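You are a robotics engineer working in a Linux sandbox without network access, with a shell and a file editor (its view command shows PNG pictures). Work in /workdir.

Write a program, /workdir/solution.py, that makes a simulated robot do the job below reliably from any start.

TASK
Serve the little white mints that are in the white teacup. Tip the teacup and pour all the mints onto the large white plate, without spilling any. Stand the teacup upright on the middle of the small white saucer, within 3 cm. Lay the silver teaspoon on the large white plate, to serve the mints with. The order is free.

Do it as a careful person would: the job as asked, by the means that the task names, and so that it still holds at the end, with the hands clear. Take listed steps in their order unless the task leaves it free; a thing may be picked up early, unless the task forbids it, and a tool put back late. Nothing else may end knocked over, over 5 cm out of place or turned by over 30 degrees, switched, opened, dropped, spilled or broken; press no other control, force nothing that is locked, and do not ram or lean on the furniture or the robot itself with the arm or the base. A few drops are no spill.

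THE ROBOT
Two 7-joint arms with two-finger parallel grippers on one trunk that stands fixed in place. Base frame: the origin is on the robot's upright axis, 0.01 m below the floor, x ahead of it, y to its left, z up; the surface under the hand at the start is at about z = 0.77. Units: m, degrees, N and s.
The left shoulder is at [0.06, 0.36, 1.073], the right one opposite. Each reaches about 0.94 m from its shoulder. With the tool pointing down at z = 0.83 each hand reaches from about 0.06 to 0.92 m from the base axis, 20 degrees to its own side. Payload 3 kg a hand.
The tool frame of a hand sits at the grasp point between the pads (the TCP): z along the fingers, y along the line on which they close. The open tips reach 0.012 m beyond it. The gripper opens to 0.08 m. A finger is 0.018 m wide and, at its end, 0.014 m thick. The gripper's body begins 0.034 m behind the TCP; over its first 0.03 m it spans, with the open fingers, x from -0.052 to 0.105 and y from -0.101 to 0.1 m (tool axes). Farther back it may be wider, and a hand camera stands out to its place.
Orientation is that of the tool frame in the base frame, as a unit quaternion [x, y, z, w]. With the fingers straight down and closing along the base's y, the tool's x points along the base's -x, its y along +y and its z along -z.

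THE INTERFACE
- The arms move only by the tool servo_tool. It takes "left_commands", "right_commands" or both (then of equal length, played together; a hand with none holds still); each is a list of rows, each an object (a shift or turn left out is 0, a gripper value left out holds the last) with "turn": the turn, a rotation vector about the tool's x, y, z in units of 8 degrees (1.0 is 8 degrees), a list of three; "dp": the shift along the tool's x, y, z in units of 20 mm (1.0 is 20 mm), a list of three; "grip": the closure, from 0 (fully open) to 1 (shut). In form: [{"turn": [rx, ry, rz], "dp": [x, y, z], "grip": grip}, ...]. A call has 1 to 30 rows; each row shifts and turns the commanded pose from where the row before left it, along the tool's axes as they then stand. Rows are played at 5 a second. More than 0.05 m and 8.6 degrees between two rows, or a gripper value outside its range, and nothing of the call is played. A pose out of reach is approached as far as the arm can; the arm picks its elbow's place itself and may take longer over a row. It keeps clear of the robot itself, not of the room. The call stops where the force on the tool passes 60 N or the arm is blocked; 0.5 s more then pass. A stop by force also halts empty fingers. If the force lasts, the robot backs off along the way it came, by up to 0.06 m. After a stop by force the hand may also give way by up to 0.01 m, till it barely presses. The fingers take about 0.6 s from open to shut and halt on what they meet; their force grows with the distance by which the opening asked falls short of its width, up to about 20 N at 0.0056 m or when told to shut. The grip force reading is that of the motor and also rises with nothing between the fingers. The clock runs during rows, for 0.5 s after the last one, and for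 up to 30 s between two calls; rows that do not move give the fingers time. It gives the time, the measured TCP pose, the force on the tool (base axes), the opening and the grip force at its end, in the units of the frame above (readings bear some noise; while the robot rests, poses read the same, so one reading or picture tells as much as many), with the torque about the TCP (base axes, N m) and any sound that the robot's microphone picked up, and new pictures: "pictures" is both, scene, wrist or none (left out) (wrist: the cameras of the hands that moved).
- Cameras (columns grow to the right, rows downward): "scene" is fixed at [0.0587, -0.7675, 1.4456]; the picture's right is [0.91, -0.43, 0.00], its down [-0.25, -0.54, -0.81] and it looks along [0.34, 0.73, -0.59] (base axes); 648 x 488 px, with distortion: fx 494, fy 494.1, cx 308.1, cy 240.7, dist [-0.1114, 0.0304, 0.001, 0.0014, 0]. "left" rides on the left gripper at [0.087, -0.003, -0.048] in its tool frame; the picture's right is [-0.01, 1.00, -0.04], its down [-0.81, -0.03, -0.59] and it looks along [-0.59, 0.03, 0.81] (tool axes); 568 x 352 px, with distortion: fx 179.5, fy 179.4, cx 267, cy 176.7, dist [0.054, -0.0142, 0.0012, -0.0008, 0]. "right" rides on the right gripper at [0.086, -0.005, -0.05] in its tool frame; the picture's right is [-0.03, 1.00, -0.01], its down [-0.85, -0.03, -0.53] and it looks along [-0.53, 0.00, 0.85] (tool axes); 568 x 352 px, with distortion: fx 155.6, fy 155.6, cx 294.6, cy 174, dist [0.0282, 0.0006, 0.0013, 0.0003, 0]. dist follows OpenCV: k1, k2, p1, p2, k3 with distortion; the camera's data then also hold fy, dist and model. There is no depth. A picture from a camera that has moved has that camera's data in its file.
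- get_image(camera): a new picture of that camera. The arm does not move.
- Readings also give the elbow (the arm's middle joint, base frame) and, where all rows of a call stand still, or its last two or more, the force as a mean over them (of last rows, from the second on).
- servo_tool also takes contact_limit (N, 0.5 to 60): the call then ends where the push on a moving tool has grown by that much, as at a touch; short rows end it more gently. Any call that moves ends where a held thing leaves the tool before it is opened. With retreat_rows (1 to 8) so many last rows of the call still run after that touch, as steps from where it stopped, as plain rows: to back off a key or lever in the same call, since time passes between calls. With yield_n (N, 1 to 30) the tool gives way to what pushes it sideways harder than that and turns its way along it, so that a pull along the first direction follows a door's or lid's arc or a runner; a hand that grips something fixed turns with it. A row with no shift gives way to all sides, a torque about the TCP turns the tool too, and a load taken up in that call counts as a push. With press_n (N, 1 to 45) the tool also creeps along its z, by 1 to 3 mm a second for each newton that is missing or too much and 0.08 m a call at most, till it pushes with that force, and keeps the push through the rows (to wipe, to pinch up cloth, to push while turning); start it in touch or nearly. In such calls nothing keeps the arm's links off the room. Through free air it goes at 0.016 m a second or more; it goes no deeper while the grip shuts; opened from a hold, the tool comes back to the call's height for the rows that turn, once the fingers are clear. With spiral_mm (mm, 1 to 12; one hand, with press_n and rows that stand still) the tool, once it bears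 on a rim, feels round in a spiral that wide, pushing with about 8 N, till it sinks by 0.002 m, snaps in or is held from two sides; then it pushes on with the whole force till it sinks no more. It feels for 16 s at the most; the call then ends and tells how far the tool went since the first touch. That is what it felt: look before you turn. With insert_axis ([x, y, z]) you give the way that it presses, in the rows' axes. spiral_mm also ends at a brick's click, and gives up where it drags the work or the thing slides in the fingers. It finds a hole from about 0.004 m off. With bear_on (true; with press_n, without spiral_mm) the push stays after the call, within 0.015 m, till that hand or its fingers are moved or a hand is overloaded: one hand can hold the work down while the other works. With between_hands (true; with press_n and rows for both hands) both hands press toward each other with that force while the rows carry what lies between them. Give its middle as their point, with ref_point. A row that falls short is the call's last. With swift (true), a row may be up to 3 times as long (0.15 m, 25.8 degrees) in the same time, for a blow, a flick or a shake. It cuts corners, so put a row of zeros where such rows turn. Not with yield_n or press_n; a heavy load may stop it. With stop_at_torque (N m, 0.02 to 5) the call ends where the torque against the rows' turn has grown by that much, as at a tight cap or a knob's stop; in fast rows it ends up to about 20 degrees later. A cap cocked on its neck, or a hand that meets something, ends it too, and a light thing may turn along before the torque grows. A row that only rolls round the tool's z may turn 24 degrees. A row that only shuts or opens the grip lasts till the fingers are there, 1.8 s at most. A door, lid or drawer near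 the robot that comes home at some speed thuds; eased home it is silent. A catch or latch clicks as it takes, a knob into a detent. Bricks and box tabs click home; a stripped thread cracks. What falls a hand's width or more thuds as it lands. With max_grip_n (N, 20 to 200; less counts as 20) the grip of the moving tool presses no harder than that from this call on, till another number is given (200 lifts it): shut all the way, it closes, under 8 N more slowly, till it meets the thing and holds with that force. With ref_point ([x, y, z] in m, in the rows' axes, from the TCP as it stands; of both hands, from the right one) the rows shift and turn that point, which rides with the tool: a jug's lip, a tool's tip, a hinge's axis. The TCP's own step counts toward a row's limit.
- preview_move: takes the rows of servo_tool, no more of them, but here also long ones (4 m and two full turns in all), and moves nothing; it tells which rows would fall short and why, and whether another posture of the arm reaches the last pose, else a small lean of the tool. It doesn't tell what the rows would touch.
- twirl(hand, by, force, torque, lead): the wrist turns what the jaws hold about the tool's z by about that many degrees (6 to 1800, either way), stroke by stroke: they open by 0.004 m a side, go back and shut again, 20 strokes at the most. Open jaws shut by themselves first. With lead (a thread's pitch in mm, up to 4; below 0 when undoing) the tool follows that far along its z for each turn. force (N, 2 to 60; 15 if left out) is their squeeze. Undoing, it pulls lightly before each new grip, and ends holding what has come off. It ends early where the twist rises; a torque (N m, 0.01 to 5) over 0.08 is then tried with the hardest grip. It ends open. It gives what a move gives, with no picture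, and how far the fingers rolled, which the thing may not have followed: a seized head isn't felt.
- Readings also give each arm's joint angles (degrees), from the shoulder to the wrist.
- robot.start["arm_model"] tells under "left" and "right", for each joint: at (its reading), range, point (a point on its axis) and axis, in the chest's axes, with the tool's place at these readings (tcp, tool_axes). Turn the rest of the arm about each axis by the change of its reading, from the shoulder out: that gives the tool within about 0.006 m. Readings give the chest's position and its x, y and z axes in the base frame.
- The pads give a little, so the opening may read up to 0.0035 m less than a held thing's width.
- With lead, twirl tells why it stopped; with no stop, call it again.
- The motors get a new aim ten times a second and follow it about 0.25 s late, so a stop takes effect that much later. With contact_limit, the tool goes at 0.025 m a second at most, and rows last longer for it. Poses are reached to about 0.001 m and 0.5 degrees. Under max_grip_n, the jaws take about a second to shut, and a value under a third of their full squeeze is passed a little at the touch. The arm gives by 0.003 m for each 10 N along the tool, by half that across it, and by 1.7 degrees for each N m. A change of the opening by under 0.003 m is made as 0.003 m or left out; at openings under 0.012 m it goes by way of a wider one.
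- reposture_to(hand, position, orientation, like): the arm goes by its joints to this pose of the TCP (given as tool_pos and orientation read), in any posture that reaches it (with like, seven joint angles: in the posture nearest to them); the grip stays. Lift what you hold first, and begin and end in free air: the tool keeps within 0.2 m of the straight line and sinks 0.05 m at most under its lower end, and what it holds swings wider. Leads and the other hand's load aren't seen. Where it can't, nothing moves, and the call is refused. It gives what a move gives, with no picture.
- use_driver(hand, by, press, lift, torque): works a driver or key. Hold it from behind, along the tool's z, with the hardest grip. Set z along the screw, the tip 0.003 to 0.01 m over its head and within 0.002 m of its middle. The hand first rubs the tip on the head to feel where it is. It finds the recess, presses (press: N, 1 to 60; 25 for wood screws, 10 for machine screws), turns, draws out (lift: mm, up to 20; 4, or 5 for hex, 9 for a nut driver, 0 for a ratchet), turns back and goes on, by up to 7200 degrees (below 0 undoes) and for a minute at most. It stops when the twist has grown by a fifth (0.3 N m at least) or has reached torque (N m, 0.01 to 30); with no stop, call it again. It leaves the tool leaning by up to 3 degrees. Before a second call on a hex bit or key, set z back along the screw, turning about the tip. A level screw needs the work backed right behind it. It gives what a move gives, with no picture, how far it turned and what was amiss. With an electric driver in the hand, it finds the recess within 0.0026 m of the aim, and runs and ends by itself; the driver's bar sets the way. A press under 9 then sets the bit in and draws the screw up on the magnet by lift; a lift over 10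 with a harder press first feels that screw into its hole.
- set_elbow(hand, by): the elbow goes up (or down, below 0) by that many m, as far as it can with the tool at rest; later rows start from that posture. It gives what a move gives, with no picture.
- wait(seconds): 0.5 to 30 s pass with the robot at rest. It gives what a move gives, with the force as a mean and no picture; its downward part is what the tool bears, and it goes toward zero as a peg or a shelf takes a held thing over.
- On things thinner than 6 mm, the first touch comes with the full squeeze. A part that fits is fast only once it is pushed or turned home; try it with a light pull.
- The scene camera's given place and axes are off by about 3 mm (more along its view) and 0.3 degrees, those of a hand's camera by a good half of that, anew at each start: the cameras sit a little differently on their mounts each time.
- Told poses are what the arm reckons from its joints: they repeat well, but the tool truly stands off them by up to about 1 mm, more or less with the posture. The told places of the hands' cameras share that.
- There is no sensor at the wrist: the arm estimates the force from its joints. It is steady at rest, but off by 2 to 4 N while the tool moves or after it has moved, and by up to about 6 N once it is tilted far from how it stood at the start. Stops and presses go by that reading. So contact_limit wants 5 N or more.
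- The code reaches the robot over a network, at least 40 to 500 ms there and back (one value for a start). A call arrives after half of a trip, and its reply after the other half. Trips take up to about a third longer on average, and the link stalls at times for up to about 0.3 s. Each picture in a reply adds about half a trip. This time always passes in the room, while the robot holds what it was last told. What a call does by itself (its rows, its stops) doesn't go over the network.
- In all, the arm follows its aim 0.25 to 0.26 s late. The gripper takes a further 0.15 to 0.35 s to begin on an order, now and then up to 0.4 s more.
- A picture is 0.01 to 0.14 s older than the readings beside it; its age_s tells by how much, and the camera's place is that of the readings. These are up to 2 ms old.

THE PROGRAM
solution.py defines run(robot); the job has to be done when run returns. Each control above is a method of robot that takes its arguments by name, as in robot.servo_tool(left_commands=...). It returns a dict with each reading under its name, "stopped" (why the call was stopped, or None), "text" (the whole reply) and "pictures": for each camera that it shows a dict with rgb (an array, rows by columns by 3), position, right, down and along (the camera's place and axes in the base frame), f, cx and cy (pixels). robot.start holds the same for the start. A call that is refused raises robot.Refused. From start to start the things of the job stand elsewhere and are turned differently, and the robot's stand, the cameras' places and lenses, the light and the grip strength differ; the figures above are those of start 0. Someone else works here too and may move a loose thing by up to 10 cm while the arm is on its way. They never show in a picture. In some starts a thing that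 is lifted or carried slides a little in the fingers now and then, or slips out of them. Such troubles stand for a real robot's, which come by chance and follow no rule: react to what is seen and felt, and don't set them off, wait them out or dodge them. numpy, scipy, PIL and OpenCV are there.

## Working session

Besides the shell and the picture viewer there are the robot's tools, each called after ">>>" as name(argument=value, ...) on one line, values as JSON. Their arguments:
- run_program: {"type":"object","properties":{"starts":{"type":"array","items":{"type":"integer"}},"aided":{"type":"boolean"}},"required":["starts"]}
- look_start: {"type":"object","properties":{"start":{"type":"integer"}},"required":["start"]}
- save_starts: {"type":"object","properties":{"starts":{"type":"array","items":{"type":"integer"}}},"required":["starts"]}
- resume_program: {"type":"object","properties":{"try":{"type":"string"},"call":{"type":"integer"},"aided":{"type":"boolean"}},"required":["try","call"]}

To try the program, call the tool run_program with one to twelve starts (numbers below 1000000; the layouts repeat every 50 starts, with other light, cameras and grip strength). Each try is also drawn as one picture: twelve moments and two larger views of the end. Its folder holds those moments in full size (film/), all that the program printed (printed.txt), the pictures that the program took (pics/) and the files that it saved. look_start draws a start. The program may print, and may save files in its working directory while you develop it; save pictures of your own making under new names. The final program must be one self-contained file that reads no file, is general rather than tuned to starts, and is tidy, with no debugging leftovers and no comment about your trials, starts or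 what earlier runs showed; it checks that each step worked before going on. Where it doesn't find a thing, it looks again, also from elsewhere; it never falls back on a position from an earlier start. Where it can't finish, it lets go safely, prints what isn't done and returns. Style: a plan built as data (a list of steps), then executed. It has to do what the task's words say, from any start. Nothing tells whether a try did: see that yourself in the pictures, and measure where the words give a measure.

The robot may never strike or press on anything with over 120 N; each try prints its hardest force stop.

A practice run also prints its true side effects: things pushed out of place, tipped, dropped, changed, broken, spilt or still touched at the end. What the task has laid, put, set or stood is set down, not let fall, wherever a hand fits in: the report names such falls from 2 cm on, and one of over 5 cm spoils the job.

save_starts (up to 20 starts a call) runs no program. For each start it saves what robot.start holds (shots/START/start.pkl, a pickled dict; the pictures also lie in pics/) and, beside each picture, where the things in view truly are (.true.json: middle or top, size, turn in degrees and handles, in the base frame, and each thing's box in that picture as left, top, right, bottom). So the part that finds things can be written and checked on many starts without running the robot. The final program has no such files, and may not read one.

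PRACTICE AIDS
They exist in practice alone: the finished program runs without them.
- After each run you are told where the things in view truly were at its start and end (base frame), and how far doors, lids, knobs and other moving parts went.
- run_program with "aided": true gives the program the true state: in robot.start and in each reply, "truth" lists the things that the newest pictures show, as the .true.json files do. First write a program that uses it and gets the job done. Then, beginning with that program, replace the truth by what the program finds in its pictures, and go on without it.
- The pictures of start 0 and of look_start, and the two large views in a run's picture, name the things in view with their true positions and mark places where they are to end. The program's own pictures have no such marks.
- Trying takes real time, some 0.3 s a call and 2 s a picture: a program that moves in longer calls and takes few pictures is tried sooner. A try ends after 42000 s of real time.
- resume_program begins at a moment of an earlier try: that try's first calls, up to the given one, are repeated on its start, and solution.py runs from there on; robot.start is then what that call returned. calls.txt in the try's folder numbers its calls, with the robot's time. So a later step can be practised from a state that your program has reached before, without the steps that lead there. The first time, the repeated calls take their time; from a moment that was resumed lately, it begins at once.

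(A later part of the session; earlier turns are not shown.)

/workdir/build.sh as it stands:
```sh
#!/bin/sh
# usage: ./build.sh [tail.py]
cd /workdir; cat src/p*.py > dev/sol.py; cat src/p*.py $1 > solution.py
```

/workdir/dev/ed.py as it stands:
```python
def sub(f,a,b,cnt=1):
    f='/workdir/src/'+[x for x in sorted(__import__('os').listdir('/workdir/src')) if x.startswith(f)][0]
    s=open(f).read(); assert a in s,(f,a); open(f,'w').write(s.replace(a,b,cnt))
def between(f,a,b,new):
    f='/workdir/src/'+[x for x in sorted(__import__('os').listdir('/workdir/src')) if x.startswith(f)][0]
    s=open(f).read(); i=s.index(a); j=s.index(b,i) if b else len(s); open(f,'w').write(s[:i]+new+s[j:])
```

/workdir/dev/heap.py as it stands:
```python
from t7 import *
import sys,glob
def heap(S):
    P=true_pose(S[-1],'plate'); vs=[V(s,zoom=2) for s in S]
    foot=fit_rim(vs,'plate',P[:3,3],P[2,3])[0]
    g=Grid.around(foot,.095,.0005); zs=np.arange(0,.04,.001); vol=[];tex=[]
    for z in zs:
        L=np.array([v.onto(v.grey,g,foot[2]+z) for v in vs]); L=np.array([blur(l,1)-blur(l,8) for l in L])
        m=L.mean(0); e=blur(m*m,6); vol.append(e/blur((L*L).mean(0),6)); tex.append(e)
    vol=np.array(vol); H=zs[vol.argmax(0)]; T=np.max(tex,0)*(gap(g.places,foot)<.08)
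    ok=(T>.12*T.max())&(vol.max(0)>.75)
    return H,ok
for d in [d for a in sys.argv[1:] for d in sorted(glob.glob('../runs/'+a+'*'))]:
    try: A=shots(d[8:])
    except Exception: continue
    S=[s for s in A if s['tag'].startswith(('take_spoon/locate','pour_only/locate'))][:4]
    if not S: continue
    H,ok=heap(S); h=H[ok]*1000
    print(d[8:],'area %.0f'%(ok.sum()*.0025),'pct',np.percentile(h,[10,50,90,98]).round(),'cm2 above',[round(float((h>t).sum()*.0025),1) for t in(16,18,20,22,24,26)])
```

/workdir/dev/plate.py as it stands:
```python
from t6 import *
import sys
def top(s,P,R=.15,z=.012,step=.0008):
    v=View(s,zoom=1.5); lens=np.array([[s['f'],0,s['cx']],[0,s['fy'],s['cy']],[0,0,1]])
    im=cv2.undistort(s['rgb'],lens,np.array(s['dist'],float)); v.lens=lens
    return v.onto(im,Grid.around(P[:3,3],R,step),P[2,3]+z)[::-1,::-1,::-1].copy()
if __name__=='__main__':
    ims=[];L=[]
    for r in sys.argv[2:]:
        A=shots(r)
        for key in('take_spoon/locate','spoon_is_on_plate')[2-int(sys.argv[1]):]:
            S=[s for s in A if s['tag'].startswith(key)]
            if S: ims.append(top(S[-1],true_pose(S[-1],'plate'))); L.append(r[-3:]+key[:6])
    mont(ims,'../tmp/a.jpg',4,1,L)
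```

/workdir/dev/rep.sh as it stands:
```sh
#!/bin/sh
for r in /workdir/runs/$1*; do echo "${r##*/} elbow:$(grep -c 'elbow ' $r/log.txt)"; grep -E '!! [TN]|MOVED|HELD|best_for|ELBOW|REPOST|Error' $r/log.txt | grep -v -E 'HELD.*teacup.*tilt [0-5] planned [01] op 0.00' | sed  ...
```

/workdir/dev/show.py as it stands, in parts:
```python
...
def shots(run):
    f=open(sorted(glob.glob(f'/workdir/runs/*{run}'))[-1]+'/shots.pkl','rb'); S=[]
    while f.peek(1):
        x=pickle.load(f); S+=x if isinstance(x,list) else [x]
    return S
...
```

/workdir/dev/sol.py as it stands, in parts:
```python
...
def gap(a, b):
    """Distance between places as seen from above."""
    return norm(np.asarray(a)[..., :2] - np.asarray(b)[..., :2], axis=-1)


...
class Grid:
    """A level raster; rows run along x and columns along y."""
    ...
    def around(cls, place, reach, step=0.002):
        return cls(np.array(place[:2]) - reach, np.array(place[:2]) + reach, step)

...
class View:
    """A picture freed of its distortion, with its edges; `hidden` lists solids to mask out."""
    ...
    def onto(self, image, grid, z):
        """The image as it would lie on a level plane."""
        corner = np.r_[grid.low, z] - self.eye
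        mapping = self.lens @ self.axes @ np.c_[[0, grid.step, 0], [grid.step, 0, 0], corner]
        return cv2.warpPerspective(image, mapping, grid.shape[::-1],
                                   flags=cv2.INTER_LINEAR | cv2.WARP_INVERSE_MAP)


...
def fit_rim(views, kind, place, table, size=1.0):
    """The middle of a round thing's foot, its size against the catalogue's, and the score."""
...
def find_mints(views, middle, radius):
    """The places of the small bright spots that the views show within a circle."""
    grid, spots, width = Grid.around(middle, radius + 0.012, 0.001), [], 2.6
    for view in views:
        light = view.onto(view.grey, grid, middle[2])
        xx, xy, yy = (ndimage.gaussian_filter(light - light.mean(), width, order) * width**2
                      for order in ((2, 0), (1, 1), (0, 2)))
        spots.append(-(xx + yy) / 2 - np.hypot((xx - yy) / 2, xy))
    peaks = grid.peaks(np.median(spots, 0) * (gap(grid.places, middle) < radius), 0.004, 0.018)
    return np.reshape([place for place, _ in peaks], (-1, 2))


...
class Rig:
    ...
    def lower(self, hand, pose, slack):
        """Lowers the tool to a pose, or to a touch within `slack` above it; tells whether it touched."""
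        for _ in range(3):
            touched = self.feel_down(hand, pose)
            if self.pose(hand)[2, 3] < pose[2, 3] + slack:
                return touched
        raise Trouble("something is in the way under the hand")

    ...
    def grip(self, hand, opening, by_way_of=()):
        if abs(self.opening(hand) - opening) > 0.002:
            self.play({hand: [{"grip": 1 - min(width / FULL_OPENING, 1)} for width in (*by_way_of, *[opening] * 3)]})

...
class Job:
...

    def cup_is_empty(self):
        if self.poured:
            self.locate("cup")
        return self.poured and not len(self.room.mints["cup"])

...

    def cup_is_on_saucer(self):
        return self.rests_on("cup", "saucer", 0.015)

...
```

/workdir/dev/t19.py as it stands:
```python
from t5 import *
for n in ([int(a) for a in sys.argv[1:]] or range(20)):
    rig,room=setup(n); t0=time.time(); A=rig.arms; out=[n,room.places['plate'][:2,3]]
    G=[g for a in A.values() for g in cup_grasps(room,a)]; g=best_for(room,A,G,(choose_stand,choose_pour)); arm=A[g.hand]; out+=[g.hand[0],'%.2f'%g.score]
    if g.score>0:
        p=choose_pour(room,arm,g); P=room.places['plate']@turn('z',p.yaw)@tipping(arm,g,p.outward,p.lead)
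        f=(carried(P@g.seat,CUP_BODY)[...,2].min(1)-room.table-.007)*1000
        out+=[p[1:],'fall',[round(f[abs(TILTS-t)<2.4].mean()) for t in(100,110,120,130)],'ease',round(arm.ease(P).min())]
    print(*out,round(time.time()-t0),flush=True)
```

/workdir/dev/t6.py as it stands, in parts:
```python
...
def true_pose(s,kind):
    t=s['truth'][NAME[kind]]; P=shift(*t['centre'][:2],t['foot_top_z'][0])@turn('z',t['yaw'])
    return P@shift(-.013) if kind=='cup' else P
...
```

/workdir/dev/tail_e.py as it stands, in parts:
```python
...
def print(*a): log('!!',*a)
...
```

View /workdir/tmp/a.jpg

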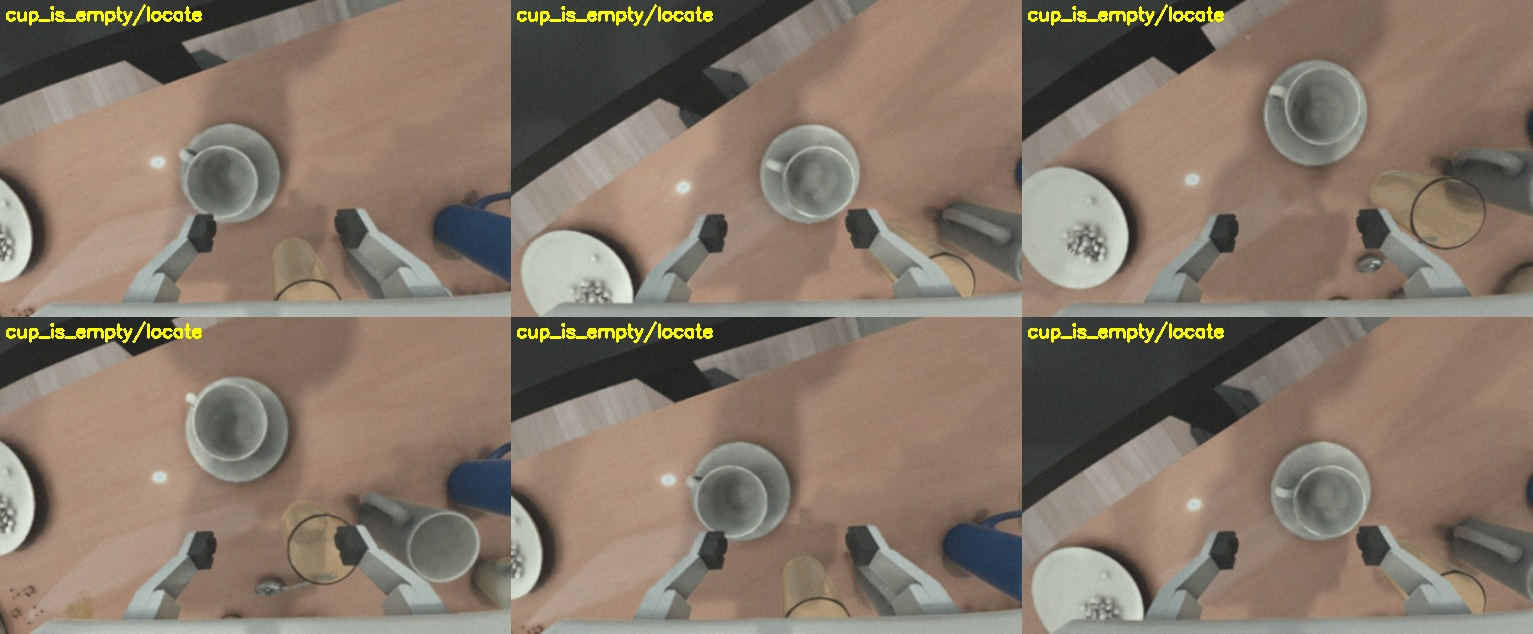

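```bash
cd /workdir/dev && cat t6.py | head -20; cat > t21.py <<'EOF'
from t6 import *
import glob
def spots(views,middle,radius,width=2.6):
    grid=Grid.around(middle,radius+.012,.001); S=[];L=[]
    def H(light):
        xx,xy,yy=(ndimage.gaussian_filter(light-light.mean(),width,o)*width**2 for o in((2,0),(1,1),(0,2)))
        return -(xx+yy)/2-np.hypot((xx-yy)/2,xy)
    for v in views: L.append(v.onto(v.grey,grid,middle[2])); S.append(H(L[-1]))
    m=gap(grid.places,middle)<radius
    return [round(1000*(a*m).max()) for a in(np.median(S,0),np.mean(S,0),np.min(S,0))]
for r in sorted(glob.glob('/workdir/runs/0[23][039]_*')):
    try: A=shots(r.split('/')[-1])
    except Exception: continue
    out=[]
    for key in('take_cup_to_pour/take_for/locate','cup_is_empty','cup_is_on'):
        S=[s for s in A if s['tag'].startswith(key)][:4]
        if len(S)==4:
            V_=[View(s) for s in S]; P=true_pose(S[-1],'cup'); f=fit_rim(V_,'cup',P[:3,3],P[2,3])[0]; out.append(spots(V_,f+[0,0,.013],.026))
    if out: print(r[-12:].replace('_start',' '),*out,flush=True)
EOF
python t21.py
```

```text
from sol import *; from show import *
np.set_printoptions(suppress=True,linewidth=200,precision=3)
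NAME={'cup':'teacup','plate':'side plate','saucer':'saucer','spoon':'teaspoon'}
def true_pose(s,kind):
    t=s['truth'][NAME[kind]]; P=shift(*t['centre'][:2],t['foot_top_z'][0])@turn('z',t['yaw'])
    return P@shift(-.013) if kind=='cup' else P
if __name__=='__main__':
    ims=[]
    for r in ['009_start107','011_start101','011_start106','011_start111']:
        S=[s for s in shots(r) if 'confirm' in s['tag']]
        for s in S[:3]:
            v=View(s,s['tool'],s['opening']); P=true_pose(s,'cup') if not s['held'] else s['tool']@s['held'][5]
            px=v.project(carried(P,lathe(CUP_PROFILE,48)))
            im=v.rgb[...,::-1].copy(); cv2.polylines(im,[cv2.convexHull(px.astype(np.int32))],True,(0,0,255),1)
            c=px.mean(0).astype(int); x=max(c[0]-220,0); ims.append(im[100:500,x:x+440])
            if not s['held']: print(r,(s['places']['cup'][:3,3]-P[:3,3])*1000,s['truth']['teacup']['size'])
    mont(ims,'../tmp/a.jpg',4,1)
020 100 [85, 83, 74] [56, 58, 48] [12, 10, 6]
020 152 [92, 94, 78] [9, 8, 3] [13, 10, 6]
020 153 [66, 63, 42] [11, 10, 10] [8, 9, 6]
020 159 [97, 85, 64] [5, 5, 2] [9, 7, 4]
020 162 [83, 82, 70] [6, 6, 3] [6, 7, 4]
020 166 [93, 92, 85] [7, 6, 2] [8, 8, 7]
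029 151 [144, 136, 115] [9, 9, 2] [9, 8, 3]
029 156 [77, 51, 12] [11, 10, 6] [11, 10, 6]
029 160 [95, 95, 89] [7, 8, 4] [5, 6, 3]
029 162 [95, 97, 72] [5, 5, 3] [7, 7, 5]
029 165 [50, 37, 0] [9, 8, 4] [7, 7, 4]
029 166 [98, 98, 76] [5, 6, 2] [8, 7, 5]
030 154 [96, 97, 80] [6, 6, 2] [9, 7, 3]
030 163 [79, 75, 65] [11, 10, 7] [9, 7, 1]
030 165 [88, 41, 0] [9, 8, 3] [7, 6, 3]
030 167 [90, 89, 81] [10, 8, 6] [7, 8, 4]
030 169 [75, 66, 52] [13, 13, 4] [11, 11, 4]
030 203 [53, 52, 23] [8, 6, 4] [9, 9, 7]
033 158 [52, 52, 13] [7, 6, 1] [9, 5, 0]
033 159 [71, 63, 46] [10, 10, 4] [9, 8, 3]
033 164 [101, 97, 89] [10, 8, 7] [10, 10, 7]
033 168 [79, 80, 66] [18, 16, 11] [8, 8, 5]
033 169 [85, 75, 50] [15, 8, 3] [13, 9, 4]
033 200 [92, 92, 81] [11, 10, 8] [9, 7, 5]
```

```bash
cd /workdir && for r in runs/031* runs/032*; do echo -n "${r#runs/} "; awk '$1=="T" && $7>3 && $7<9 && $8<45 {printf "%s ", $12}' $r/log.txt; echo; done; grep -B3 -A3 "MOVED 564.5" runs/033_start164/log.txt | cut -c1-130;  grep -A2 "MOVED 566.7" runs/033_start164/log.txt | cut -c1-130; sed -n '150,175p' runs/032_start164/calls.txt | cut -c1-220
```

```text
031_start100 8 9 7 8 9 9 8 9 9 10 10 10 9 10 10 11 
031_start154 9 9 9 10 10 10 10 11 11 11 10 10 11 10 10 10 11 10 -9 
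031_start160 9 9 10 11 10 10 9 10 10 10 
031_start164 8 8 10 9 8 10 10 10 10 10 
031_start165 9 8 9 10 9 10 10 10 10 10 10 10 10 10 11 12 11 11 3 
031_start169 9 8 9 9 9 10 12 10 10 10 9 10 10 
032_start100 10 9 9 9 9 8 9 9 9 9 9 9 10 9 9 10 9 9 9 9 10 9 9 10 9 
032_start154 11 9 10 10 10 10 10 10 10 10 10 10 10 10 11 10 10 11 9 10 11 10 7 10 10 10 10 
032_start160 10 10 10 10 10 10 10 10 10 9 10 10 10 10 10 10 10 10 10 10 10 11 10 10 10 9 10 10 
032_start164 9 10 9 10 9 9 9 10 10 10 9 9 10 10 
032_start165 9 10 10 10 10 10 10 10 10 10 10 10 
032_start167 9 10 10 10 10 10 10 10 9 10 10 10 10 10 10 10 10 10 9 10 9 10 10 10 9 10 
  557.8 l 17 [0.736 0.279 0.777] F [-0.1, -1.9, 1.6] op 0.08 q [  23   55  -27   84   49   62 -153] stop stopped in row 6 (left ha
   # offset_seen ('spoon', array([-2.,  0., -2.]))
  564.5 l 25 [0.737 0.279 0.782] F [-0.5, -0.8, 5.5] op 0.0016 q [  24   54  -27   84   49   62 -153]  
   MOVED 564.5 teaspoon [0.734, 0.293, 0.764] -85.0 -> [0.743, 0.288, 0.767] -138.0 86
  566.7 l 3 [0.737 0.279 0.782] F [-0.3, -1.3, -2.5] op 0.0138 q [  24   54  -27   84   49   62 -153]  
   MOVED 566.7 teaspoon [0.743, 0.288, 0.767] -138.0 -> [0.743, 0.284, 0.764] -141.0 5
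  568.1 l 17 [0.737 0.279 0.779] F [1.2, -1.0, -1.4] op 0.0138 q [  23   54  -27   84   49   62 -153] stop stopped in row 2 (left 
   MOVED 566.7 teaspoon [0.743, 0.288, 0.767] -138.0 -> [0.743, 0.284, 0.764] -141.0 5
  568.1 l 17 [0.737 0.279 0.779] F [1.2, -1.0, -1.4] op 0.0138 q [  23   54  -27   84   49   62 -153] stop stopped in row 2 (left 
  570.0 l 3 [0.736 0.279 0.78 ] F [-0.1, -1.8, -1.4] op 0.0045 q [  23   54  -27   84   49   62 -153]  
150 364.2 s servo_tool
151 367.2 s servo_tool
152 368.9 s servo_tool
153 370.3 s servo_tool
154 372.4 s servo_tool
155 374.6 s servo_tool
156 377.3 s servo_tool
157 381.1 s servo_tool
158 382.8 s servo_tool
159 384.4 s servo_tool
160 386.3 s servo_tool
161 387.8 s servo_tool
162 389.6 s servo_tool
163 391.0 s servo_tool
164 393.1 s servo_tool
165 395.0 s servo_tool
166 397.9 s servo_tool
167 401.7 s servo_tool
168 403.6 s servo_tool
169 405.2 s servo_tool
170 407.1 s servo_tool
171 408.6 s servo_tool
172 415.0 s servo_tool
173 419.6 s servo_tool
174 421.4 s servo_tool
175 423.0 s servo_tool
```

```bash
cd /workdir && for r in runs/032*; do echo -n "${r#runs/} "; sed -E 's/\[.*\]//' $r/log.txt | awk '$1=="S"{t=$5} $1=="T" {if($7>.6) printf "%s>%s ", t,$8; else printf "%s>X ",t}'; echo; done
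```

```text
032_start100 13>17 14>7 18>23 18>13 16>21 5>6 18>18 1>1 18>18 13>13 18>22 12>13 3>9 15>15 10>X 16>16 16>12 14>14 14>19 17>X 5>X 18>14 18>18 12>13 13>13 9>9 13>11 3>3 18>21 
032_start154 14>19 18>10 6>6 18>7 18>18 13>20 17>18 12>19 13>16 13>13 3>3 5>5 9>7 13>21 24>26 13>17 17>18 9>5 0>2 18>18 2>3 26>31 13>17 5>5 5>4 2>4 0>X 0>5 16>16 
032_start160 8>8 15>15 18>18 17>18 18>18 11>11 14>14 92>92 8>8 7>6 20>21 1>1 18>18 6>6 19>19 0>0 0>0 15>15 9>9 0>0 11>11 12>12 21>22 2>2 6>6 13>13 21>22 7>7 13>14 
032_start164 6>X 17>14 28>X 13>13 14>14 14>X 14>X 1>1 0>X 12>8 13>13 13>X 13>14 13>13 7>8 20>23 13>X 15>X 1>1 18>X 13>X 18>14 18>X 18>X 22>21 3>X 13>X 15>X 15>15 
032_start165 13>23 18>X 14>X 18>30 2>2 18>25 1>X 6>X 18>X 19>X 11>12 13>13 6>6 13>13 15>16 13>X 13>13 18>X 13>X 6>5 17>20 14>X 15>X 17>X 176>174 175>175 176>176 176>176 176>176 
032_start167 5>5 5>5 5>5 13>14 18>18 13>13 14>14 13>13 14>84 12>12 12>12 13>13 13>13 11>11 13>12 14>14 11>12 13>13 13>14 1>1 19>19 0>1 14>14 13>13 13>13 16>16 13>13 10>10 13>13 
```

```bash
cd /workdir/dev && python - <<'EOF'
from ed import *
sub('p4','np.median(spots, 0)','np.mean(spots, 0)')
sub('p8','''        for _ in range(3):
            self.rig.grip(hand, max(''','''        for _ in range(2):
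            self.rig.grip(hand, max(''')
EOF
cd .. && ./build.sh dev/tail_e.py
```

```text
(no output)
```

>>> run_program(starts=[202,206,211,213,216,210], aided=true)

```text
start 202: the program ran to its end; ended at 715 s after 324 calls; force stops 0; side effects: none; picture: runs/034_start202/film.png
truly, at the start (base frame, m): teacup middle [0.641, 0.001, 0.791], turned -178.0 degrees; side plate middle [0.37, -0.446, 0.77], turned -3.0 degrees; saucer top [0.455, -0.091, 0.766], turned 19.0 degrees; teaspoon middle [0.815, 0.088, 0.767], turned -82.0 degrees; saucer middle [0.455, -0.091, 0.77], turned 19.0 degrees; poetry book middle [0.614, -0.486, 0.791], turned 51.0 degrees; travel book middle [0.614, -0.486, 0.771], turned 64.0 degrees; tumbler middle [0.654, 0.181, 0.806], turned 75.0 degrees
truly, at the end (base frame, m): teacup middle [0.449, -0.097, 0.797], turned -122.0 degrees; side plate middle [0.369, -0.446, 0.77], turned -2.0 degrees; saucer top [0.455, -0.091, 0.766], turned 19.0 degrees; teaspoon middle [0.338, -0.425, 0.776], turned -123.0 degrees; poetry book middle [0.614, -0.486, 0.791], turned 51.0 degrees
truly, parts that move: kettle lid turns from 0 (shut) to 82 (open) degrees: -0 at the start, -0 to -0 on the way, -0 at the end

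start 206: the program ran to its end; ended at 584 s after 229 calls; force stops 0; side effects: none; picture: runs/034_start206/film.png
truly, at the start (base frame, m): teacup middle [0.593, -0.034, 0.794], turned -99.0 degrees; side plate middle [0.488, -0.18, 0.773], turned 159.0 degrees; saucer top [0.397, 0.107, 0.769], turned 100.0 degrees; teaspoon middle [0.629, 0.08, 0.77], turned 166.0 degrees; tumbler middle [0.62, 0.183, 0.809], turned 76.0 degrees; mug middle [0.66, 0.312, 0.81], turned 176.0 degrees; sugar bowl lid middle [0.84, 0.126, 0.839], turned 29.0 degrees; poetry book middle [0.6, -0.43, 0.795], turned 35.0 degrees; tea timer middle [0.695, -0.02, 0.82], turned 87.0 degrees; mug middle [0.641, 0.434, 0.81], turned 180.0 degrees; travel book middle [0.6, -0.43, 0.774], turned 48.0 degrees; milk jug middle [0.779, 0.386, 0.813], turned -151.0 degrees; sugar bowl middle [0.84, 0.126, 0.795], turned 29.0 degrees; teapot lid middle [0.966, 0.247, 0.892], turned 134.0 degrees; saucer middle [0.397, 0.107, 0.773], turned 100.0 degrees; teapot middle [0.968, 0.245, 0.822], turned 134.0 degrees
truly, at the end (base frame, m): teacup middle [0.392, 0.098, 0.8], turned -130.0 degrees; side plate middle [0.488, -0.18, 0.773], turned 159.0 degrees; saucer top [0.397, 0.107, 0.769], turned 100.0 degrees; teaspoon middle [0.471, -0.157, 0.778], turned -133.0 degrees; water jug middle [0.644, 0.689, 0.868], turned 112.0 degrees; napkin middle [0.582, -0.755, 0.764], its own corners [[0.682, -0.859, 0.763], [0.682, -0.852, 0.764], [0.674, -0.854, 0.765], [0.671, -0.857, 0.767]], 26% lying open; poetry book middle [0.6, -0.43, 0.795], turned 35.0 degrees
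truly, parts that move: kettle lid turns from 0 (shut) to 82 (open) degrees: -0 at the start, -0 to -0 on the way, -0 at the end

start 211: the program ran to its end; ended at 933 s after 388 calls; force stops 0; side effects: none; picture: runs/034_start211/film.png
truly, at the start (base frame, m): teacup middle [0.667, -0.152, 0.789], turned 29.0 degrees; side plate middle [0.457, -0.519, 0.768], turned 54.0 degrees; saucer top [0.44, 0.192, 0.764], turned 168.0 degrees; teaspoon middle [0.813, 0.124, 0.765], turned 100.0 degrees; tea timer middle [0.778, -0.042, 0.822], turned 75.0 degrees; tumbler middle [0.73, 0.092, 0.804], turned 78.0 degrees; poetry book middle [0.685, -0.497, 0.791], turned 83.0 degrees; saucer middle [0.44, 0.192, 0.768], turned 168.0 degrees; travel book middle [0.685, -0.497, 0.77], turned 96.0 degrees
truly, at the end (base frame, m): teacup middle [0.456, 0.188, 0.795], turned -29.0 degrees; side plate middle [0.457, -0.519, 0.768], turned 54.0 degrees; saucer top [0.44, 0.192, 0.764], turned 168.0 degrees; teaspoon middle [0.429, -0.526, 0.772], turned -83.0 degrees; water jug middle [0.674, 0.603, 0.863], turned 94.0 degrees
truly, parts that move: kettle lid turns from 0 (shut) to 82 (open) degrees: -0 at the start, -0 to -0 on the way, -0 at the end

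start 213: the program ran to its end; ended at 434 s after 192 calls; force stops 0; side effects: none; picture: runs/034_start213/film.png
truly, at the start (base frame, m): teacup middle [0.676, -0.067, 0.795], turned 111.0 degrees; side plate middle [0.434, -0.337, 0.774], turned -23.0 degrees; saucer top [0.48, 0.213, 0.77], turned 138.0 degrees; teaspoon middle [0.755, 0.194, 0.771], turned 125.0 degrees; tea timer middle [0.759, 0.092, 0.822], turned 98.0 degrees; tumbler middle [0.641, 0.138, 0.81], turned 65.0 degrees; sugar bowl lid middle [0.859, 0.222, 0.84], turned 108.0 degrees; sugar bowl middle [0.859, 0.222, 0.796], turned 108.0 degrees; mug middle [0.72, 0.388, 0.811], turned -159.0 degrees; saucer middle [0.48, 0.213, 0.774], turned 138.0 degrees; lid middle [0.997, 0.176, 0.871], turned 112.0 degrees; poetry book middle [0.694, -0.437, 0.796], turned 74.0 degrees
truly, at the end (base frame, m): teacup middle [0.468, 0.213, 0.801], turned 174.0 degrees; side plate middle [0.434, -0.337, 0.774], turned -23.0 degrees; teaspoon middle [0.454, -0.305, 0.78], turned 139.0 degrees; water jug middle [0.593, 0.747, 0.869], turned 72.0 degrees; mug middle [0.655, 0.534, 0.811], turned -161.0 degrees
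truly, parts that move: kettle lid turns from 0 (shut) to 82 (open) degrees: -0 at the start, -0 to -0 on the way, -0 at the end

start 216: the program ran to its end; ended at 646 s after 264 calls; force stops 0; side effects: none; picture: runs/034_start216/film.png
truly, at the start (base frame, m): teacup middle [0.386, 0.025, 0.793], turned 129.0 degrees; side plate middle [0.315, -0.259, 0.772], turned 100.0 degrees; saucer top [0.361, 0.24, 0.768], turned 161.0 degrees; teaspoon middle [0.784, 0.366, 0.769], turned 76.0 degrees; tumbler middle [0.58, 0.312, 0.808], turned 139.0 degrees; poetry book middle [0.652, -0.299, 0.794], turned 28.0 degrees; travel book middle [0.652, -0.299, 0.774], turned 41.0 degrees; tea timer middle [0.76, 0.201, 0.824], turned 40.0 degrees; saucer middle [0.361, 0.24, 0.772], turned 161.0 degrees; mug middle [0.673, 0.471, 0.81], turned 159.0 degrees; sugar bowl lid middle [0.863, 0.267, 0.838], turned 54.0 degrees; lid middle [0.911, -0.467, 0.85], turned 54.0 degrees; sugar bowl middle [0.863, 0.267, 0.795], turned 54.0 degrees; biscuit tin middle [0.911, -0.467, 0.805], turned 54.0 degrees
truly, at the end (base frame, m): teacup middle [0.368, 0.251, 0.799], turned 42.0 degrees; side plate middle [0.315, -0.259, 0.772], turned 100.0 degrees; teaspoon middle [0.291, -0.246, 0.777], turned 60.0 degrees; napkin middle [0.58, -0.601, 0.764], its own corners [[0.678, -0.705, 0.763], [0.679, -0.699, 0.764], [0.671, -0.701, 0.765], [0.667, -0.703, 0.766]], 26% lying open
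truly, parts that move: spray bottle trigger turns from 0 (shut) to 20 (open) degrees: -0 at the start, -0 to -0 on the way, -0 at the end; kettle lid turns from 0 (shut) to 82 (open) degrees: -0 at the start, -0 to -0 on the way, -0 at the end

start 210: the program ran to its end; ended at 777 s after 340 calls; force stops 0; side effects: none; picture: runs/034_start210/film.png
truly, at the start (base frame, m): teacup middle [0.354, -0.172, 0.789], turned -152.0 degrees; side plate middle [0.323, -0.426, 0.768], turned -75.0 degrees; saucer top [0.402, 0.17, 0.764], turned -28.0 degrees; teaspoon middle [0.76, 0.159, 0.765], turned 77.0 degrees; saucer middle [0.402, 0.17, 0.768], turned -28.0 degrees; tumbler middle [0.625, 0.118, 0.804], turned 81.0 degrees; tea timer middle [0.717, 0.032, 0.816], turned 111.0 degrees; poetry book middle [0.637, -0.526, 0.79], turned 91.0 degrees; mug middle [0.656, 0.265, 0.805], turned -142.0 degrees; travel book middle [0.637, -0.526, 0.769], turned 104.0 degrees
truly, at the end (base frame, m): teacup middle [0.408, 0.162, 0.795], turned -66.0 degrees; side plate middle [0.323, -0.426, 0.768], turned -75.0 degrees; saucer top [0.402, 0.17, 0.764], turned -28.0 degrees; teaspoon middle [0.345, -0.407, 0.772], turned 133.0 degrees; water jug middle [0.63, 0.635, 0.863], turned 143.0 degrees; poetry book middle [0.637, -0.526, 0.79], turned 91.0 degrees
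truly, parts that move: kettle lid turns from 0 (shut) to 82 (open) degrees: -0 at the start, -0 to -0 on the way, -0 at the end
```

```bash
cd /workdir && dev/rep.sh 034 | grep -v -E "MOVED.*teaspoon|HELD"; cd dev; python heap.py 034
```

```text
034_start202 elbow:5
 # best_for right cup 0.14 1.0 w 0.005 o 0.032 x -0.03 ypr [-130. 5. -40.]
 # best_for right cup 0.19 1.0 w 0.005 o 0.032 x -0.034 ypr [-120. 5. -40.]
!! the cup has slipped in the fingers
 # best_for right cup 1.0 1.0 w 0.005 o 0.032 x -0.036 ypr [-115. 5. -20.]
 MOVED 389.7 teacup [0.423 -0.264 0.791] -145.0 -> [0.514 -0.285 0.791] -145.0 0
!! the cup is not where it was
 # best_for right cup 1.0 1.0 w 0.005 o 0.032 x -0.041 ypr [90. -5. -0.]
 # best_for left spoon 0.22 0.51 w 0.006 o 0.04 x -0.017 ypr [-156. 0. 30.]
034_start206 elbow:5
 # best_for left cup 0.11 1.0 w 0.005 o 0.032 x 0.015 ypr [ 25. 5. -40.]
 MOVED 143.8 teacup [0.593 -0.034 0.794] -99.0 -> [0.589 -0.03 0.794] -103.0 2
 # best_for right cup 0.47 1.0 w 0.005 o 0.032 x -0.04 ypr [-75. 5. -40.]
 # best_for right spoon 0.44 0.59 w 0.006 o 0.04 x 0.003 ypr [150. 6. 10.]
034_start210 elbow:8
 # best_for right cup 0.18 1.0 w 0.005 o 0.032 x -0.041 ypr [-90. 5. -40.]
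!! the cup has slipped in the fingers
 # best_for left cup 1.0 1.0 w 0.005 o 0.032 x -0.032 ypr [-125. 5. -20.]
 MOVED 346.7 teacup [0.444 -0.218 0.789] -107.0 -> [0.447 -0.222 0.789] -102.0 2
 # best_for left spoon 0.24 0.45 w 0.006 o 0.06 x 0.02 ypr [24. 12. 20.]
!! stopped in row 3 left hand: the held thing left the tool; the commanded pose is now the measured one
 # best_for left spoon 0.4 0.61 w 0.006 o 0.05 x 0.019 ypr [12. 6. 10.]
034_start211 elbow:5
 # best_for right cup 0.44 1.0 w 0.005 o 0.032 x -0.012 ypr [-160. 5. -40.]
!! stopped in row 14 right hand: the arm was blocked; the commanded pose is now the measured one
 # best_for right cup 0.44 1.0 w 0.005 o 0.032 x 0.002 ypr [180. 5. -40.]
 # best_for left spoon 0.0 0.35 w 0.006 o 0.03 x 0.0 ypr [-12. 6. 40.]
 # best_for right spoon 0.6 0.96 w 0.006 o 0.04 x 0.02 ypr [-0. 0. 20.]
!! stopped in row 11 right hand: the held thing left the tool; the commanded pose is now the measured one
 # best_for right spoon 0.6 0.96 w 0.006 o 0.04 x 0.02 ypr [-0. 0. 20.]
034_start213 elbow:2
 # best_for right cup 0.5 1.0 w 0.005 o 0.032 x -0.036 ypr [-60. 5. -40.]
 # best_for left spoon 0.08 0.13 w 0.006 o 0.05 x 0.011 ypr [-150. -12. -0.]
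034_start216 elbow:3
 # best_for left cup 0.17 1.0 w 0.005 o 0.032 x 0.025 ypr [145. 5. -40.]
 # best_for left spoon 0.58 0.89 w 0.006 o 0.04 x 0.011 ypr [-162. 0. -0.]
!! stopped in row 5 left hand: the held thing left the tool; the commanded pose is now the measured one
 # best_for left spoon 0.64 0.93 w 0.006 o 0.05 x 0.018 ypr [-168. 0. -0.]
034_start202 area 17 pct [ 8. 10. 12. 15.] cm2 above [0.0, 0.0, 0.0, 0.0, 0.0, 0.0]
034_start206 area 23 pct [ 8. 10. 15. 17.] cm2 above [0.6, 0.1, 0.0, 0.0, 0.0, 0.0]
034_start210 area 32 pct [ 8. 10. 13. 15.] cm2 above [0.0, 0.0, 0.0, 0.0, 0.0, 0.0]
034_start211 area 34 pct [ 8. 11. 15. 17.] cm2 above [1.2, 0.5, 0.0, 0.0, 0.0, 0.0]
034_start213 area 4 pct [ 5. 10. 11. 12.] cm2 above [0.0, 0.0, 0.0, 0.0, 0.0, 0.0]
034_start216 area 0 pct [ 5. 16. 16. 16.] cm2 above [0.0, 0.0, 0.0, 0.0, 0.0, 0.0]
```

```bash
cd /workdir; grep -B7 -A5 "!!.*blocked" runs/034_start211/log.txt | cut -c1-150; for s in 202 210; do echo $s; grep -E "fit_cup|HELD.*teacup|choose |slipped" runs/034_start$s/log.txt | grep -B12 slipped | sed -E 's/ +/ /g;s/array//' | cut -c1-100; done; cd dev; python plate.py 1 034_start202 034_start206 034_start210 034_start211 034_start213 034_start216
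```

```text
  149.5 r 14 [ 0.518 -0.515  0.823] F [-0.8, 0.4, -3.1] op 0.0052 q [  62   64  -51  151   37  -27 -126]  
   elbow 150.9 0.183 0.027 [ 0.518 -0.516  0.823] [  54   58  -42  147   52  -32 -144] 
   # fit_cup (array([ 0., -4., -1.]), 0.34)
   # fit_cup (array([ 1., -5., -3., -3.,  0.]), 0.4)
  156.1 r 14 [ 0.532 -0.524  0.836] F [-0.4, -0.1, -4.0] op 0.0052 q [  66   72  -55  149   34  -24 -118] stop stopped in row 14 (right hand): the arm
  162.9 r 30 [ 0.561 -0.434  0.871] F [-0.9, 1.1, -5.8] op 0.0052 q [  29   22  -39  125   21   53 -155]  
  165.8 r 11 [ 0.561 -0.435  0.868] F [0.5, 0.0, -6.0] op 0.0052 q [  14   36  -32  105   31   87 -166]  
!! Trying to pour all the mints onto the plate: stopped in row 14 (right hand): the arm was blocked; the commanded pose is now the measured one
== start_afresh
== set_down choose_aside
   # choose ('choose_aside', 0.06, '')
  167.6 r 4 [ 0.543 -0.41   0.864] F [1.0, 1.6, -6.2] op 0.0052 q [  19   34  -32  108   24   85 -172]  
  169.2 r 4 [ 0.52  -0.376  0.864] F [-0.2, 1.9, -4.9] op 0.0052 q [  24   30  -29  113   14   82 -179]  
202
 # fit_cup (([ 3., -3., 2.]), 0.46)
 # fit_cup (([ 3., -3., 2., -7., -0.]), 0.51)
 # fit_cup (([ 2., -3., 2.]), 0.44)
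 # fit_cup (([ 2., -3., -1., -8., 3.]), 0.57)
 HELD 227.2 teacup [-3. 1. -2.] tilt 124 planned 122 op 0.0043
 # fit_cup (([ 2., -3., -1.]), 0.54)
 # fit_cup (([ 2., -3., -2., -8., 4.]), 0.54)
 # fit_cup (([ 0., -2., 2.]), 0.53)
 # fit_cup (([ 4., -3., 2., -14., -0.]), 0.63)
 # fit_cup (([ 1., -2., 1.]), 0.51)
 # fit_cup (([ 3., -2., -1., -15., 4.]), 0.66)
 HELD 246.2 teacup [-1. 4. -1.] tilt 7 planned 0 op 0.0043
!! Trying to pour all the mints onto the plate: the cup has slipped in the fingers
210
 # fit_cup (([ 3., -5., -1.]), 0.43)
 # fit_cup (([ 3., -6., -4., -12., 2.]), 0.58)
 HELD 141.2 teacup [-4. 0. -1.] tilt 121 planned 122 op 0.0042
 # fit_cup (([ 3., -5., -2.]), 0.57)
 # fit_cup (([ 2., -5., -4., -13., 4.]), 0.6)
 # fit_cup (([ 3., -5., -2.]), 0.59)
 # fit_cup (([ 3., -5., -3., -13., 3.]), 0.6)
 # fit_cup (([ 3., -6., -2.]), 0.58)
 # fit_cup (([ 1., -5., -3., -11., 4.]), 0.58)
 # fit_cup (([ 2., -5., -1.]), 0.5)
 # fit_cup (([ 3., -5., -4., -18., 5.]), 0.66)
 HELD 159.8 teacup [-4. 4. -0.] tilt 41 planned 38 op 0.0041
!! Trying to pour all the mints onto the plate: the cup has slipped in the fingers
```

View /workdir/tmp/a.jpg

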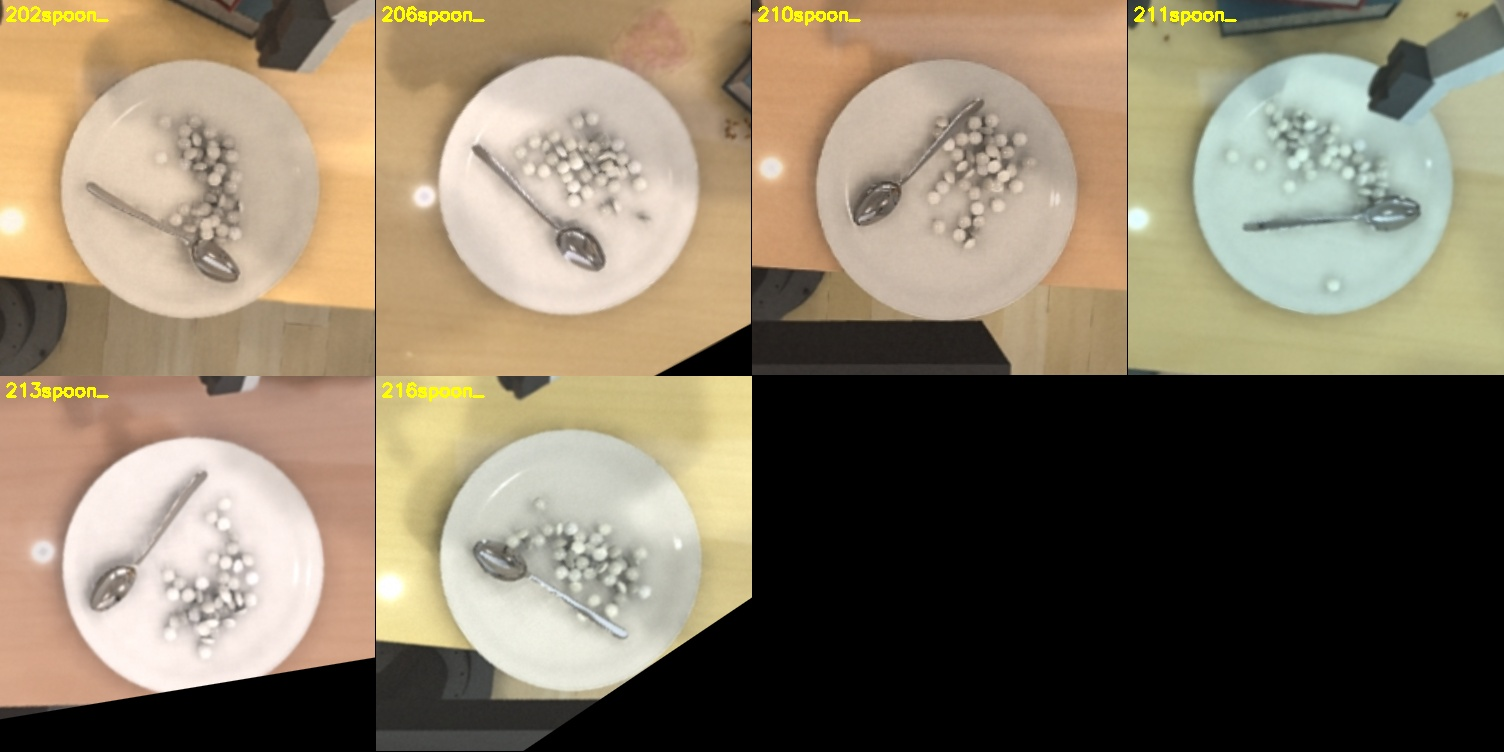

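```bash
cd /workdir && grep -A48 "choose_pour'" runs/034_start211/log.txt | grep -v -E "fit_cup|offset" | sed -E 's/F \[.*\] op [0-9.]+//; s/ +/ /g' | cut -c1-100 | head -30; echo ...; for r in runs/029* runs/030* runs/033* runs/034*; do echo -n "${r: -3}:"; grep "elbow " $r/log.txt | awk '{d=$3-$4; if(d>m)m=d} END{printf "%.3f ", m}'; done
```

```text
 # choose ('choose_pour', 0.46, (130, 315, 0.12))
 120.2 r 4 [ 0.62 -0.159 0.838] q [ 16 52 9 74 -12 95 -177] 
 121.8 r 4 [ 0.613 -0.19 0.838] q [ 10 48 9 80 -3 92 -167] 
 123.3 r 4 [ 0.606 -0.224 0.838] q [ 4 44 8 88 6 87 -157] 
 124.9 r 4 [ 0.599 -0.255 0.838] q [ -1 40 6 96 15 81 -150] 
 126.4 r 4 [ 0.59 -0.3 0.838] q [ -4 35 3 104 23 75 -146] 
 128.0 r 4 [ 0.586 -0.319 0.864] q [ -5 32 2 105 22 78 -147] 
 129.5 r 4 [ 0.569 -0.396 0.864] q [ -10 31 0 107 19 80 -153] 
 130.8 r 3 [ 0.562 -0.436 0.856] q [ -13 32 -2 106 17 80 -156] 
 132.4 r 4 [ 0.562 -0.435 0.86 ] q [ -9 24 -3 117 12 64 -151] 
 134.0 r 4 [ 0.559 -0.433 0.858] q [ -2 16 -6 131 0 41 -138] 
 135.0 r 1 [ 0.559 -0.432 0.857] q [ 0 16 -8 134 -5 36 -132] 
 136.9 r 4 [ 0.547 -0.484 0.838] q [ 16 18 -30 141 -39 13 -103] 
 138.0 r 2 [ 0.542 -0.51 0.832] q [ 32 26 -51 141 -63 4 -78] 
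 142.8 r 14 [ 0.51 -0.55 0.826] q [ 64 79 -73 151 -31 -31 -67] 
 elbow 145.0 0.241 0.104 [ 0.51 -0.55 0.825] [ 49 54 -48 151 32 -32 -136] 
 149.5 r 14 [ 0.518 -0.515 0.823] q [ 62 64 -51 151 37 -27 -126] 
 elbow 150.9 0.183 0.027 [ 0.518 -0.516 0.823] [ 54 58 -42 147 52 -32 -144] 
 156.1 r 14 [ 0.532 -0.524 0.836] q [ 66 72 -55 149 34 -24 -118] stop stopped in row 14 (right hand)
 162.9 r 30 [ 0.561 -0.434 0.871] q [ 29 22 -39 125 21 53 -155] 
 165.8 r 11 [ 0.561 -0.435 0.868] q [ 14 36 -32 105 31 87 -166] 
!! Trying to pour all the mints onto the plate: stopped in row 14 (right hand): the arm was blocked;
== start_afresh
== set_down choose_aside
 # choose ('choose_aside', 0.06, '')
 167.6 r 4 [ 0.543 -0.41 0.864] q [ 19 34 -32 108 24 85 -172] 
 169.2 r 4 [ 0.52 -0.376 0.864] q [ 24 30 -29 113 14 82 -179] 
 170.7 r 4 [ 0.497 -0.343 0.865] q [ 31 26 -27 119 5 78 -186] 
 172.2 r 4 [ 0.49 -0.333 0.838] q [ 31 28 -25 120 4 74 -187] 
 174.5 r 4 [ 0.461 -0.294 0.839] q [ 38 23 -23 128 -6 68 -190] 
...
151:0.006 156:0.007 160:0.006 162:0.003 165:0.006 166:0.025 154:0.006 163:0.003 165:0.007 167:0.006 169:0.006 203:0.006 158:0.006 159:0.005 164:0.007 168:0.005 169:0.007 200:0.004 202:0.007 206:0.006 210:0.006 211:0.156 213:0.005 216:0.026 
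```

```bash
cd /workdir && grep -h -B1 "elbow " runs/034_start2{02,10}/log.txt | grep -v -E "^--|#" | sed -E 's/F \[.*\] op [0-9.]+//; s/ +/ /g' | cut -c1-90 | head -16; cd dev; sed -i "s/'ease',round(arm.ease(P).min())\]/'ease',round(arm.ease(P).min()),'q6',round(arm.posture(P)[0][:,5].min()),'q4',round(arm.posture(P)[0][:,3].max())]/" t19.py; (python t19.py 0 1 2 3 4 5 6 7 8 9 > ../tmp/t19a.txt 2>&1 & python t19.py 10 11 12 13 14 15 16 17 18 19 > ../tmp/t19b.txt 2>&1; wait); cat ../tmp/t19a.txt ../tmp/t19b.txt | sed -E 's/fall \[[^]]*\]//'
```

```text
 125.1 l 20 [0.472 0.359 1.12 ] q [ 45 -39 -37 142 -31 66 61] 
 elbow 126.6 0.028 0.024 [0.472 0.358 1.119] [ 20 -32 -16 144 -15 60 48] 
 130.5 l 16 [0.36 0.621 1.12 ] q [ 5 -38 -39 139 -23 74 19] 
 elbow 131.9 0.027 0.022 [0.361 0.62 1.12 ] [-17 -30 -20 139 -11 70 8] 
 217.8 r 14 [ 0.441 -0.477 0.831] q [ 48 36 -38 137 -47 66 -27] 
 elbow 219.1 0.02 0.016 [ 0.44 -0.477 0.831] [ 30 30 -20 136 -56 75 -21] 
 681.1 l 20 [0.354 0.316 1.123] q [ 49 -55 -34 149 -19 85 77] 
 elbow 682.6 0.047 0.042 [0.354 0.316 1.123] [ 20 -46 -12 150 -2 80 58] 
 686.5 l 16 [0.361 0.62 1.12 ] q [ 9 -39 -42 138 -26 75 22] 
 elbow 687.9 0.034 0.027 [0.361 0.621 1.12 ] [-17 -31 -21 140 -11 70 9] 
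 HELD 124.4 teacup [-4. -0. -4.] tilt 98 planned 100 op 0.0043
 elbow 125.7 0.021 0.016 [ 0.342 -0.487 0.82 ] [ 26 27 -26 142 -33 73 -21] 
 398.3 l 20 [0.369 0.588 1.12 ] q [ 12 -40 -40 139 -24 77 21] 
 elbow 399.8 0.033 0.027 [0.37 0.587 1.12 ] [-13 -32 -20 140 -10 72 8] 
 462.6 l 20 [0.719 0.224 0.94 ] q [ 53 38 -45 98 15 52 -89] 
 elbow 463.9 0.024 0.019 [0.719 0.224 0.94 ] [ 36 31 -25 99 -2 51 -78] 
0 [ 0.35 -0.34] r 0.31 (70, 270, 0.12)  ease 5 q6 32 q4 154 5
1 [ 0.35 -0.34] r 0.36 (70, 270, 0.12)  ease 6 q6 30 q4 153 5
2 [ 0.37 -0.45] r 0.30 (70, 225, 0.08)  ease 8 q6 29 q4 151 5
3 [ 0.4  -0.38] r 0.84 (60, 270, 0.08)  ease 13 q6 32 q4 146 3
4 [ 0.38 -0.26] r 0.83 (90, 270, 0.08)  ease 12 q6 34 q4 147 5
5 [ 0.46 -0.21] r 0.49 (100, 315, 0.12)  ease 8 q6 18 q4 151 6
6 [ 0.49 -0.18] l 0.10 (190, 315, 0.08)  ease 11 q6 21 q4 118 4
7 [ 0.45 -0.26] r 1.00 (90, 0, 0)  ease 13 q6 33 q4 146 6
8 [ 0.4  -0.36] r 0.28 (70, 270, 0.08)  ease 12 q6 35 q4 147 6
9 [ 0.38 -0.45] r 0.57 (70, 270, 0.04)  ease 9 q6 32 q4 150 5
10 [ 0.32 -0.43] r 0.18 (50, 270, 0.12)  ease 3 q6 29 q4 156 4
11 [ 0.46 -0.52] r 0.67 (120, 315, 0.08)  ease 10 q6 23 q4 149 6
12 [ 0.38 -0.33] r 0.69 (70, 315, 0.12)  ease 11 q6 33 q4 148 5
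13 [ 0.43 -0.34] r 0.65 (100, 0, 0)  ease 12 q6 32 q4 147 6
14 [ 0.47 -0.41] r 0.43 (110, 0, 0)  ease 13 q6 29 q4 146 5
15 [ 0.4  -0.41] r 0.24 (80, 270, 0.04)  ease 11 q6 32 q4 148 5
16 [ 0.32 -0.26] l 0.19 (160, 0, 0.04)  ease 5 q6 15 q4 126 5
17 [ 0.4  -0.42] r 0.73 (80, 270, 0.08)  ease 11 q6 35 q4 148 5
18 [ 0.41 -0.23] r 0.95 (120, 0, 0)  ease 11 q6 32 q4 148 5
19 [ 0.41 -0.08] r 0.97 (140, 0, 0)  ease 23 q6 36 q4 136 6
```

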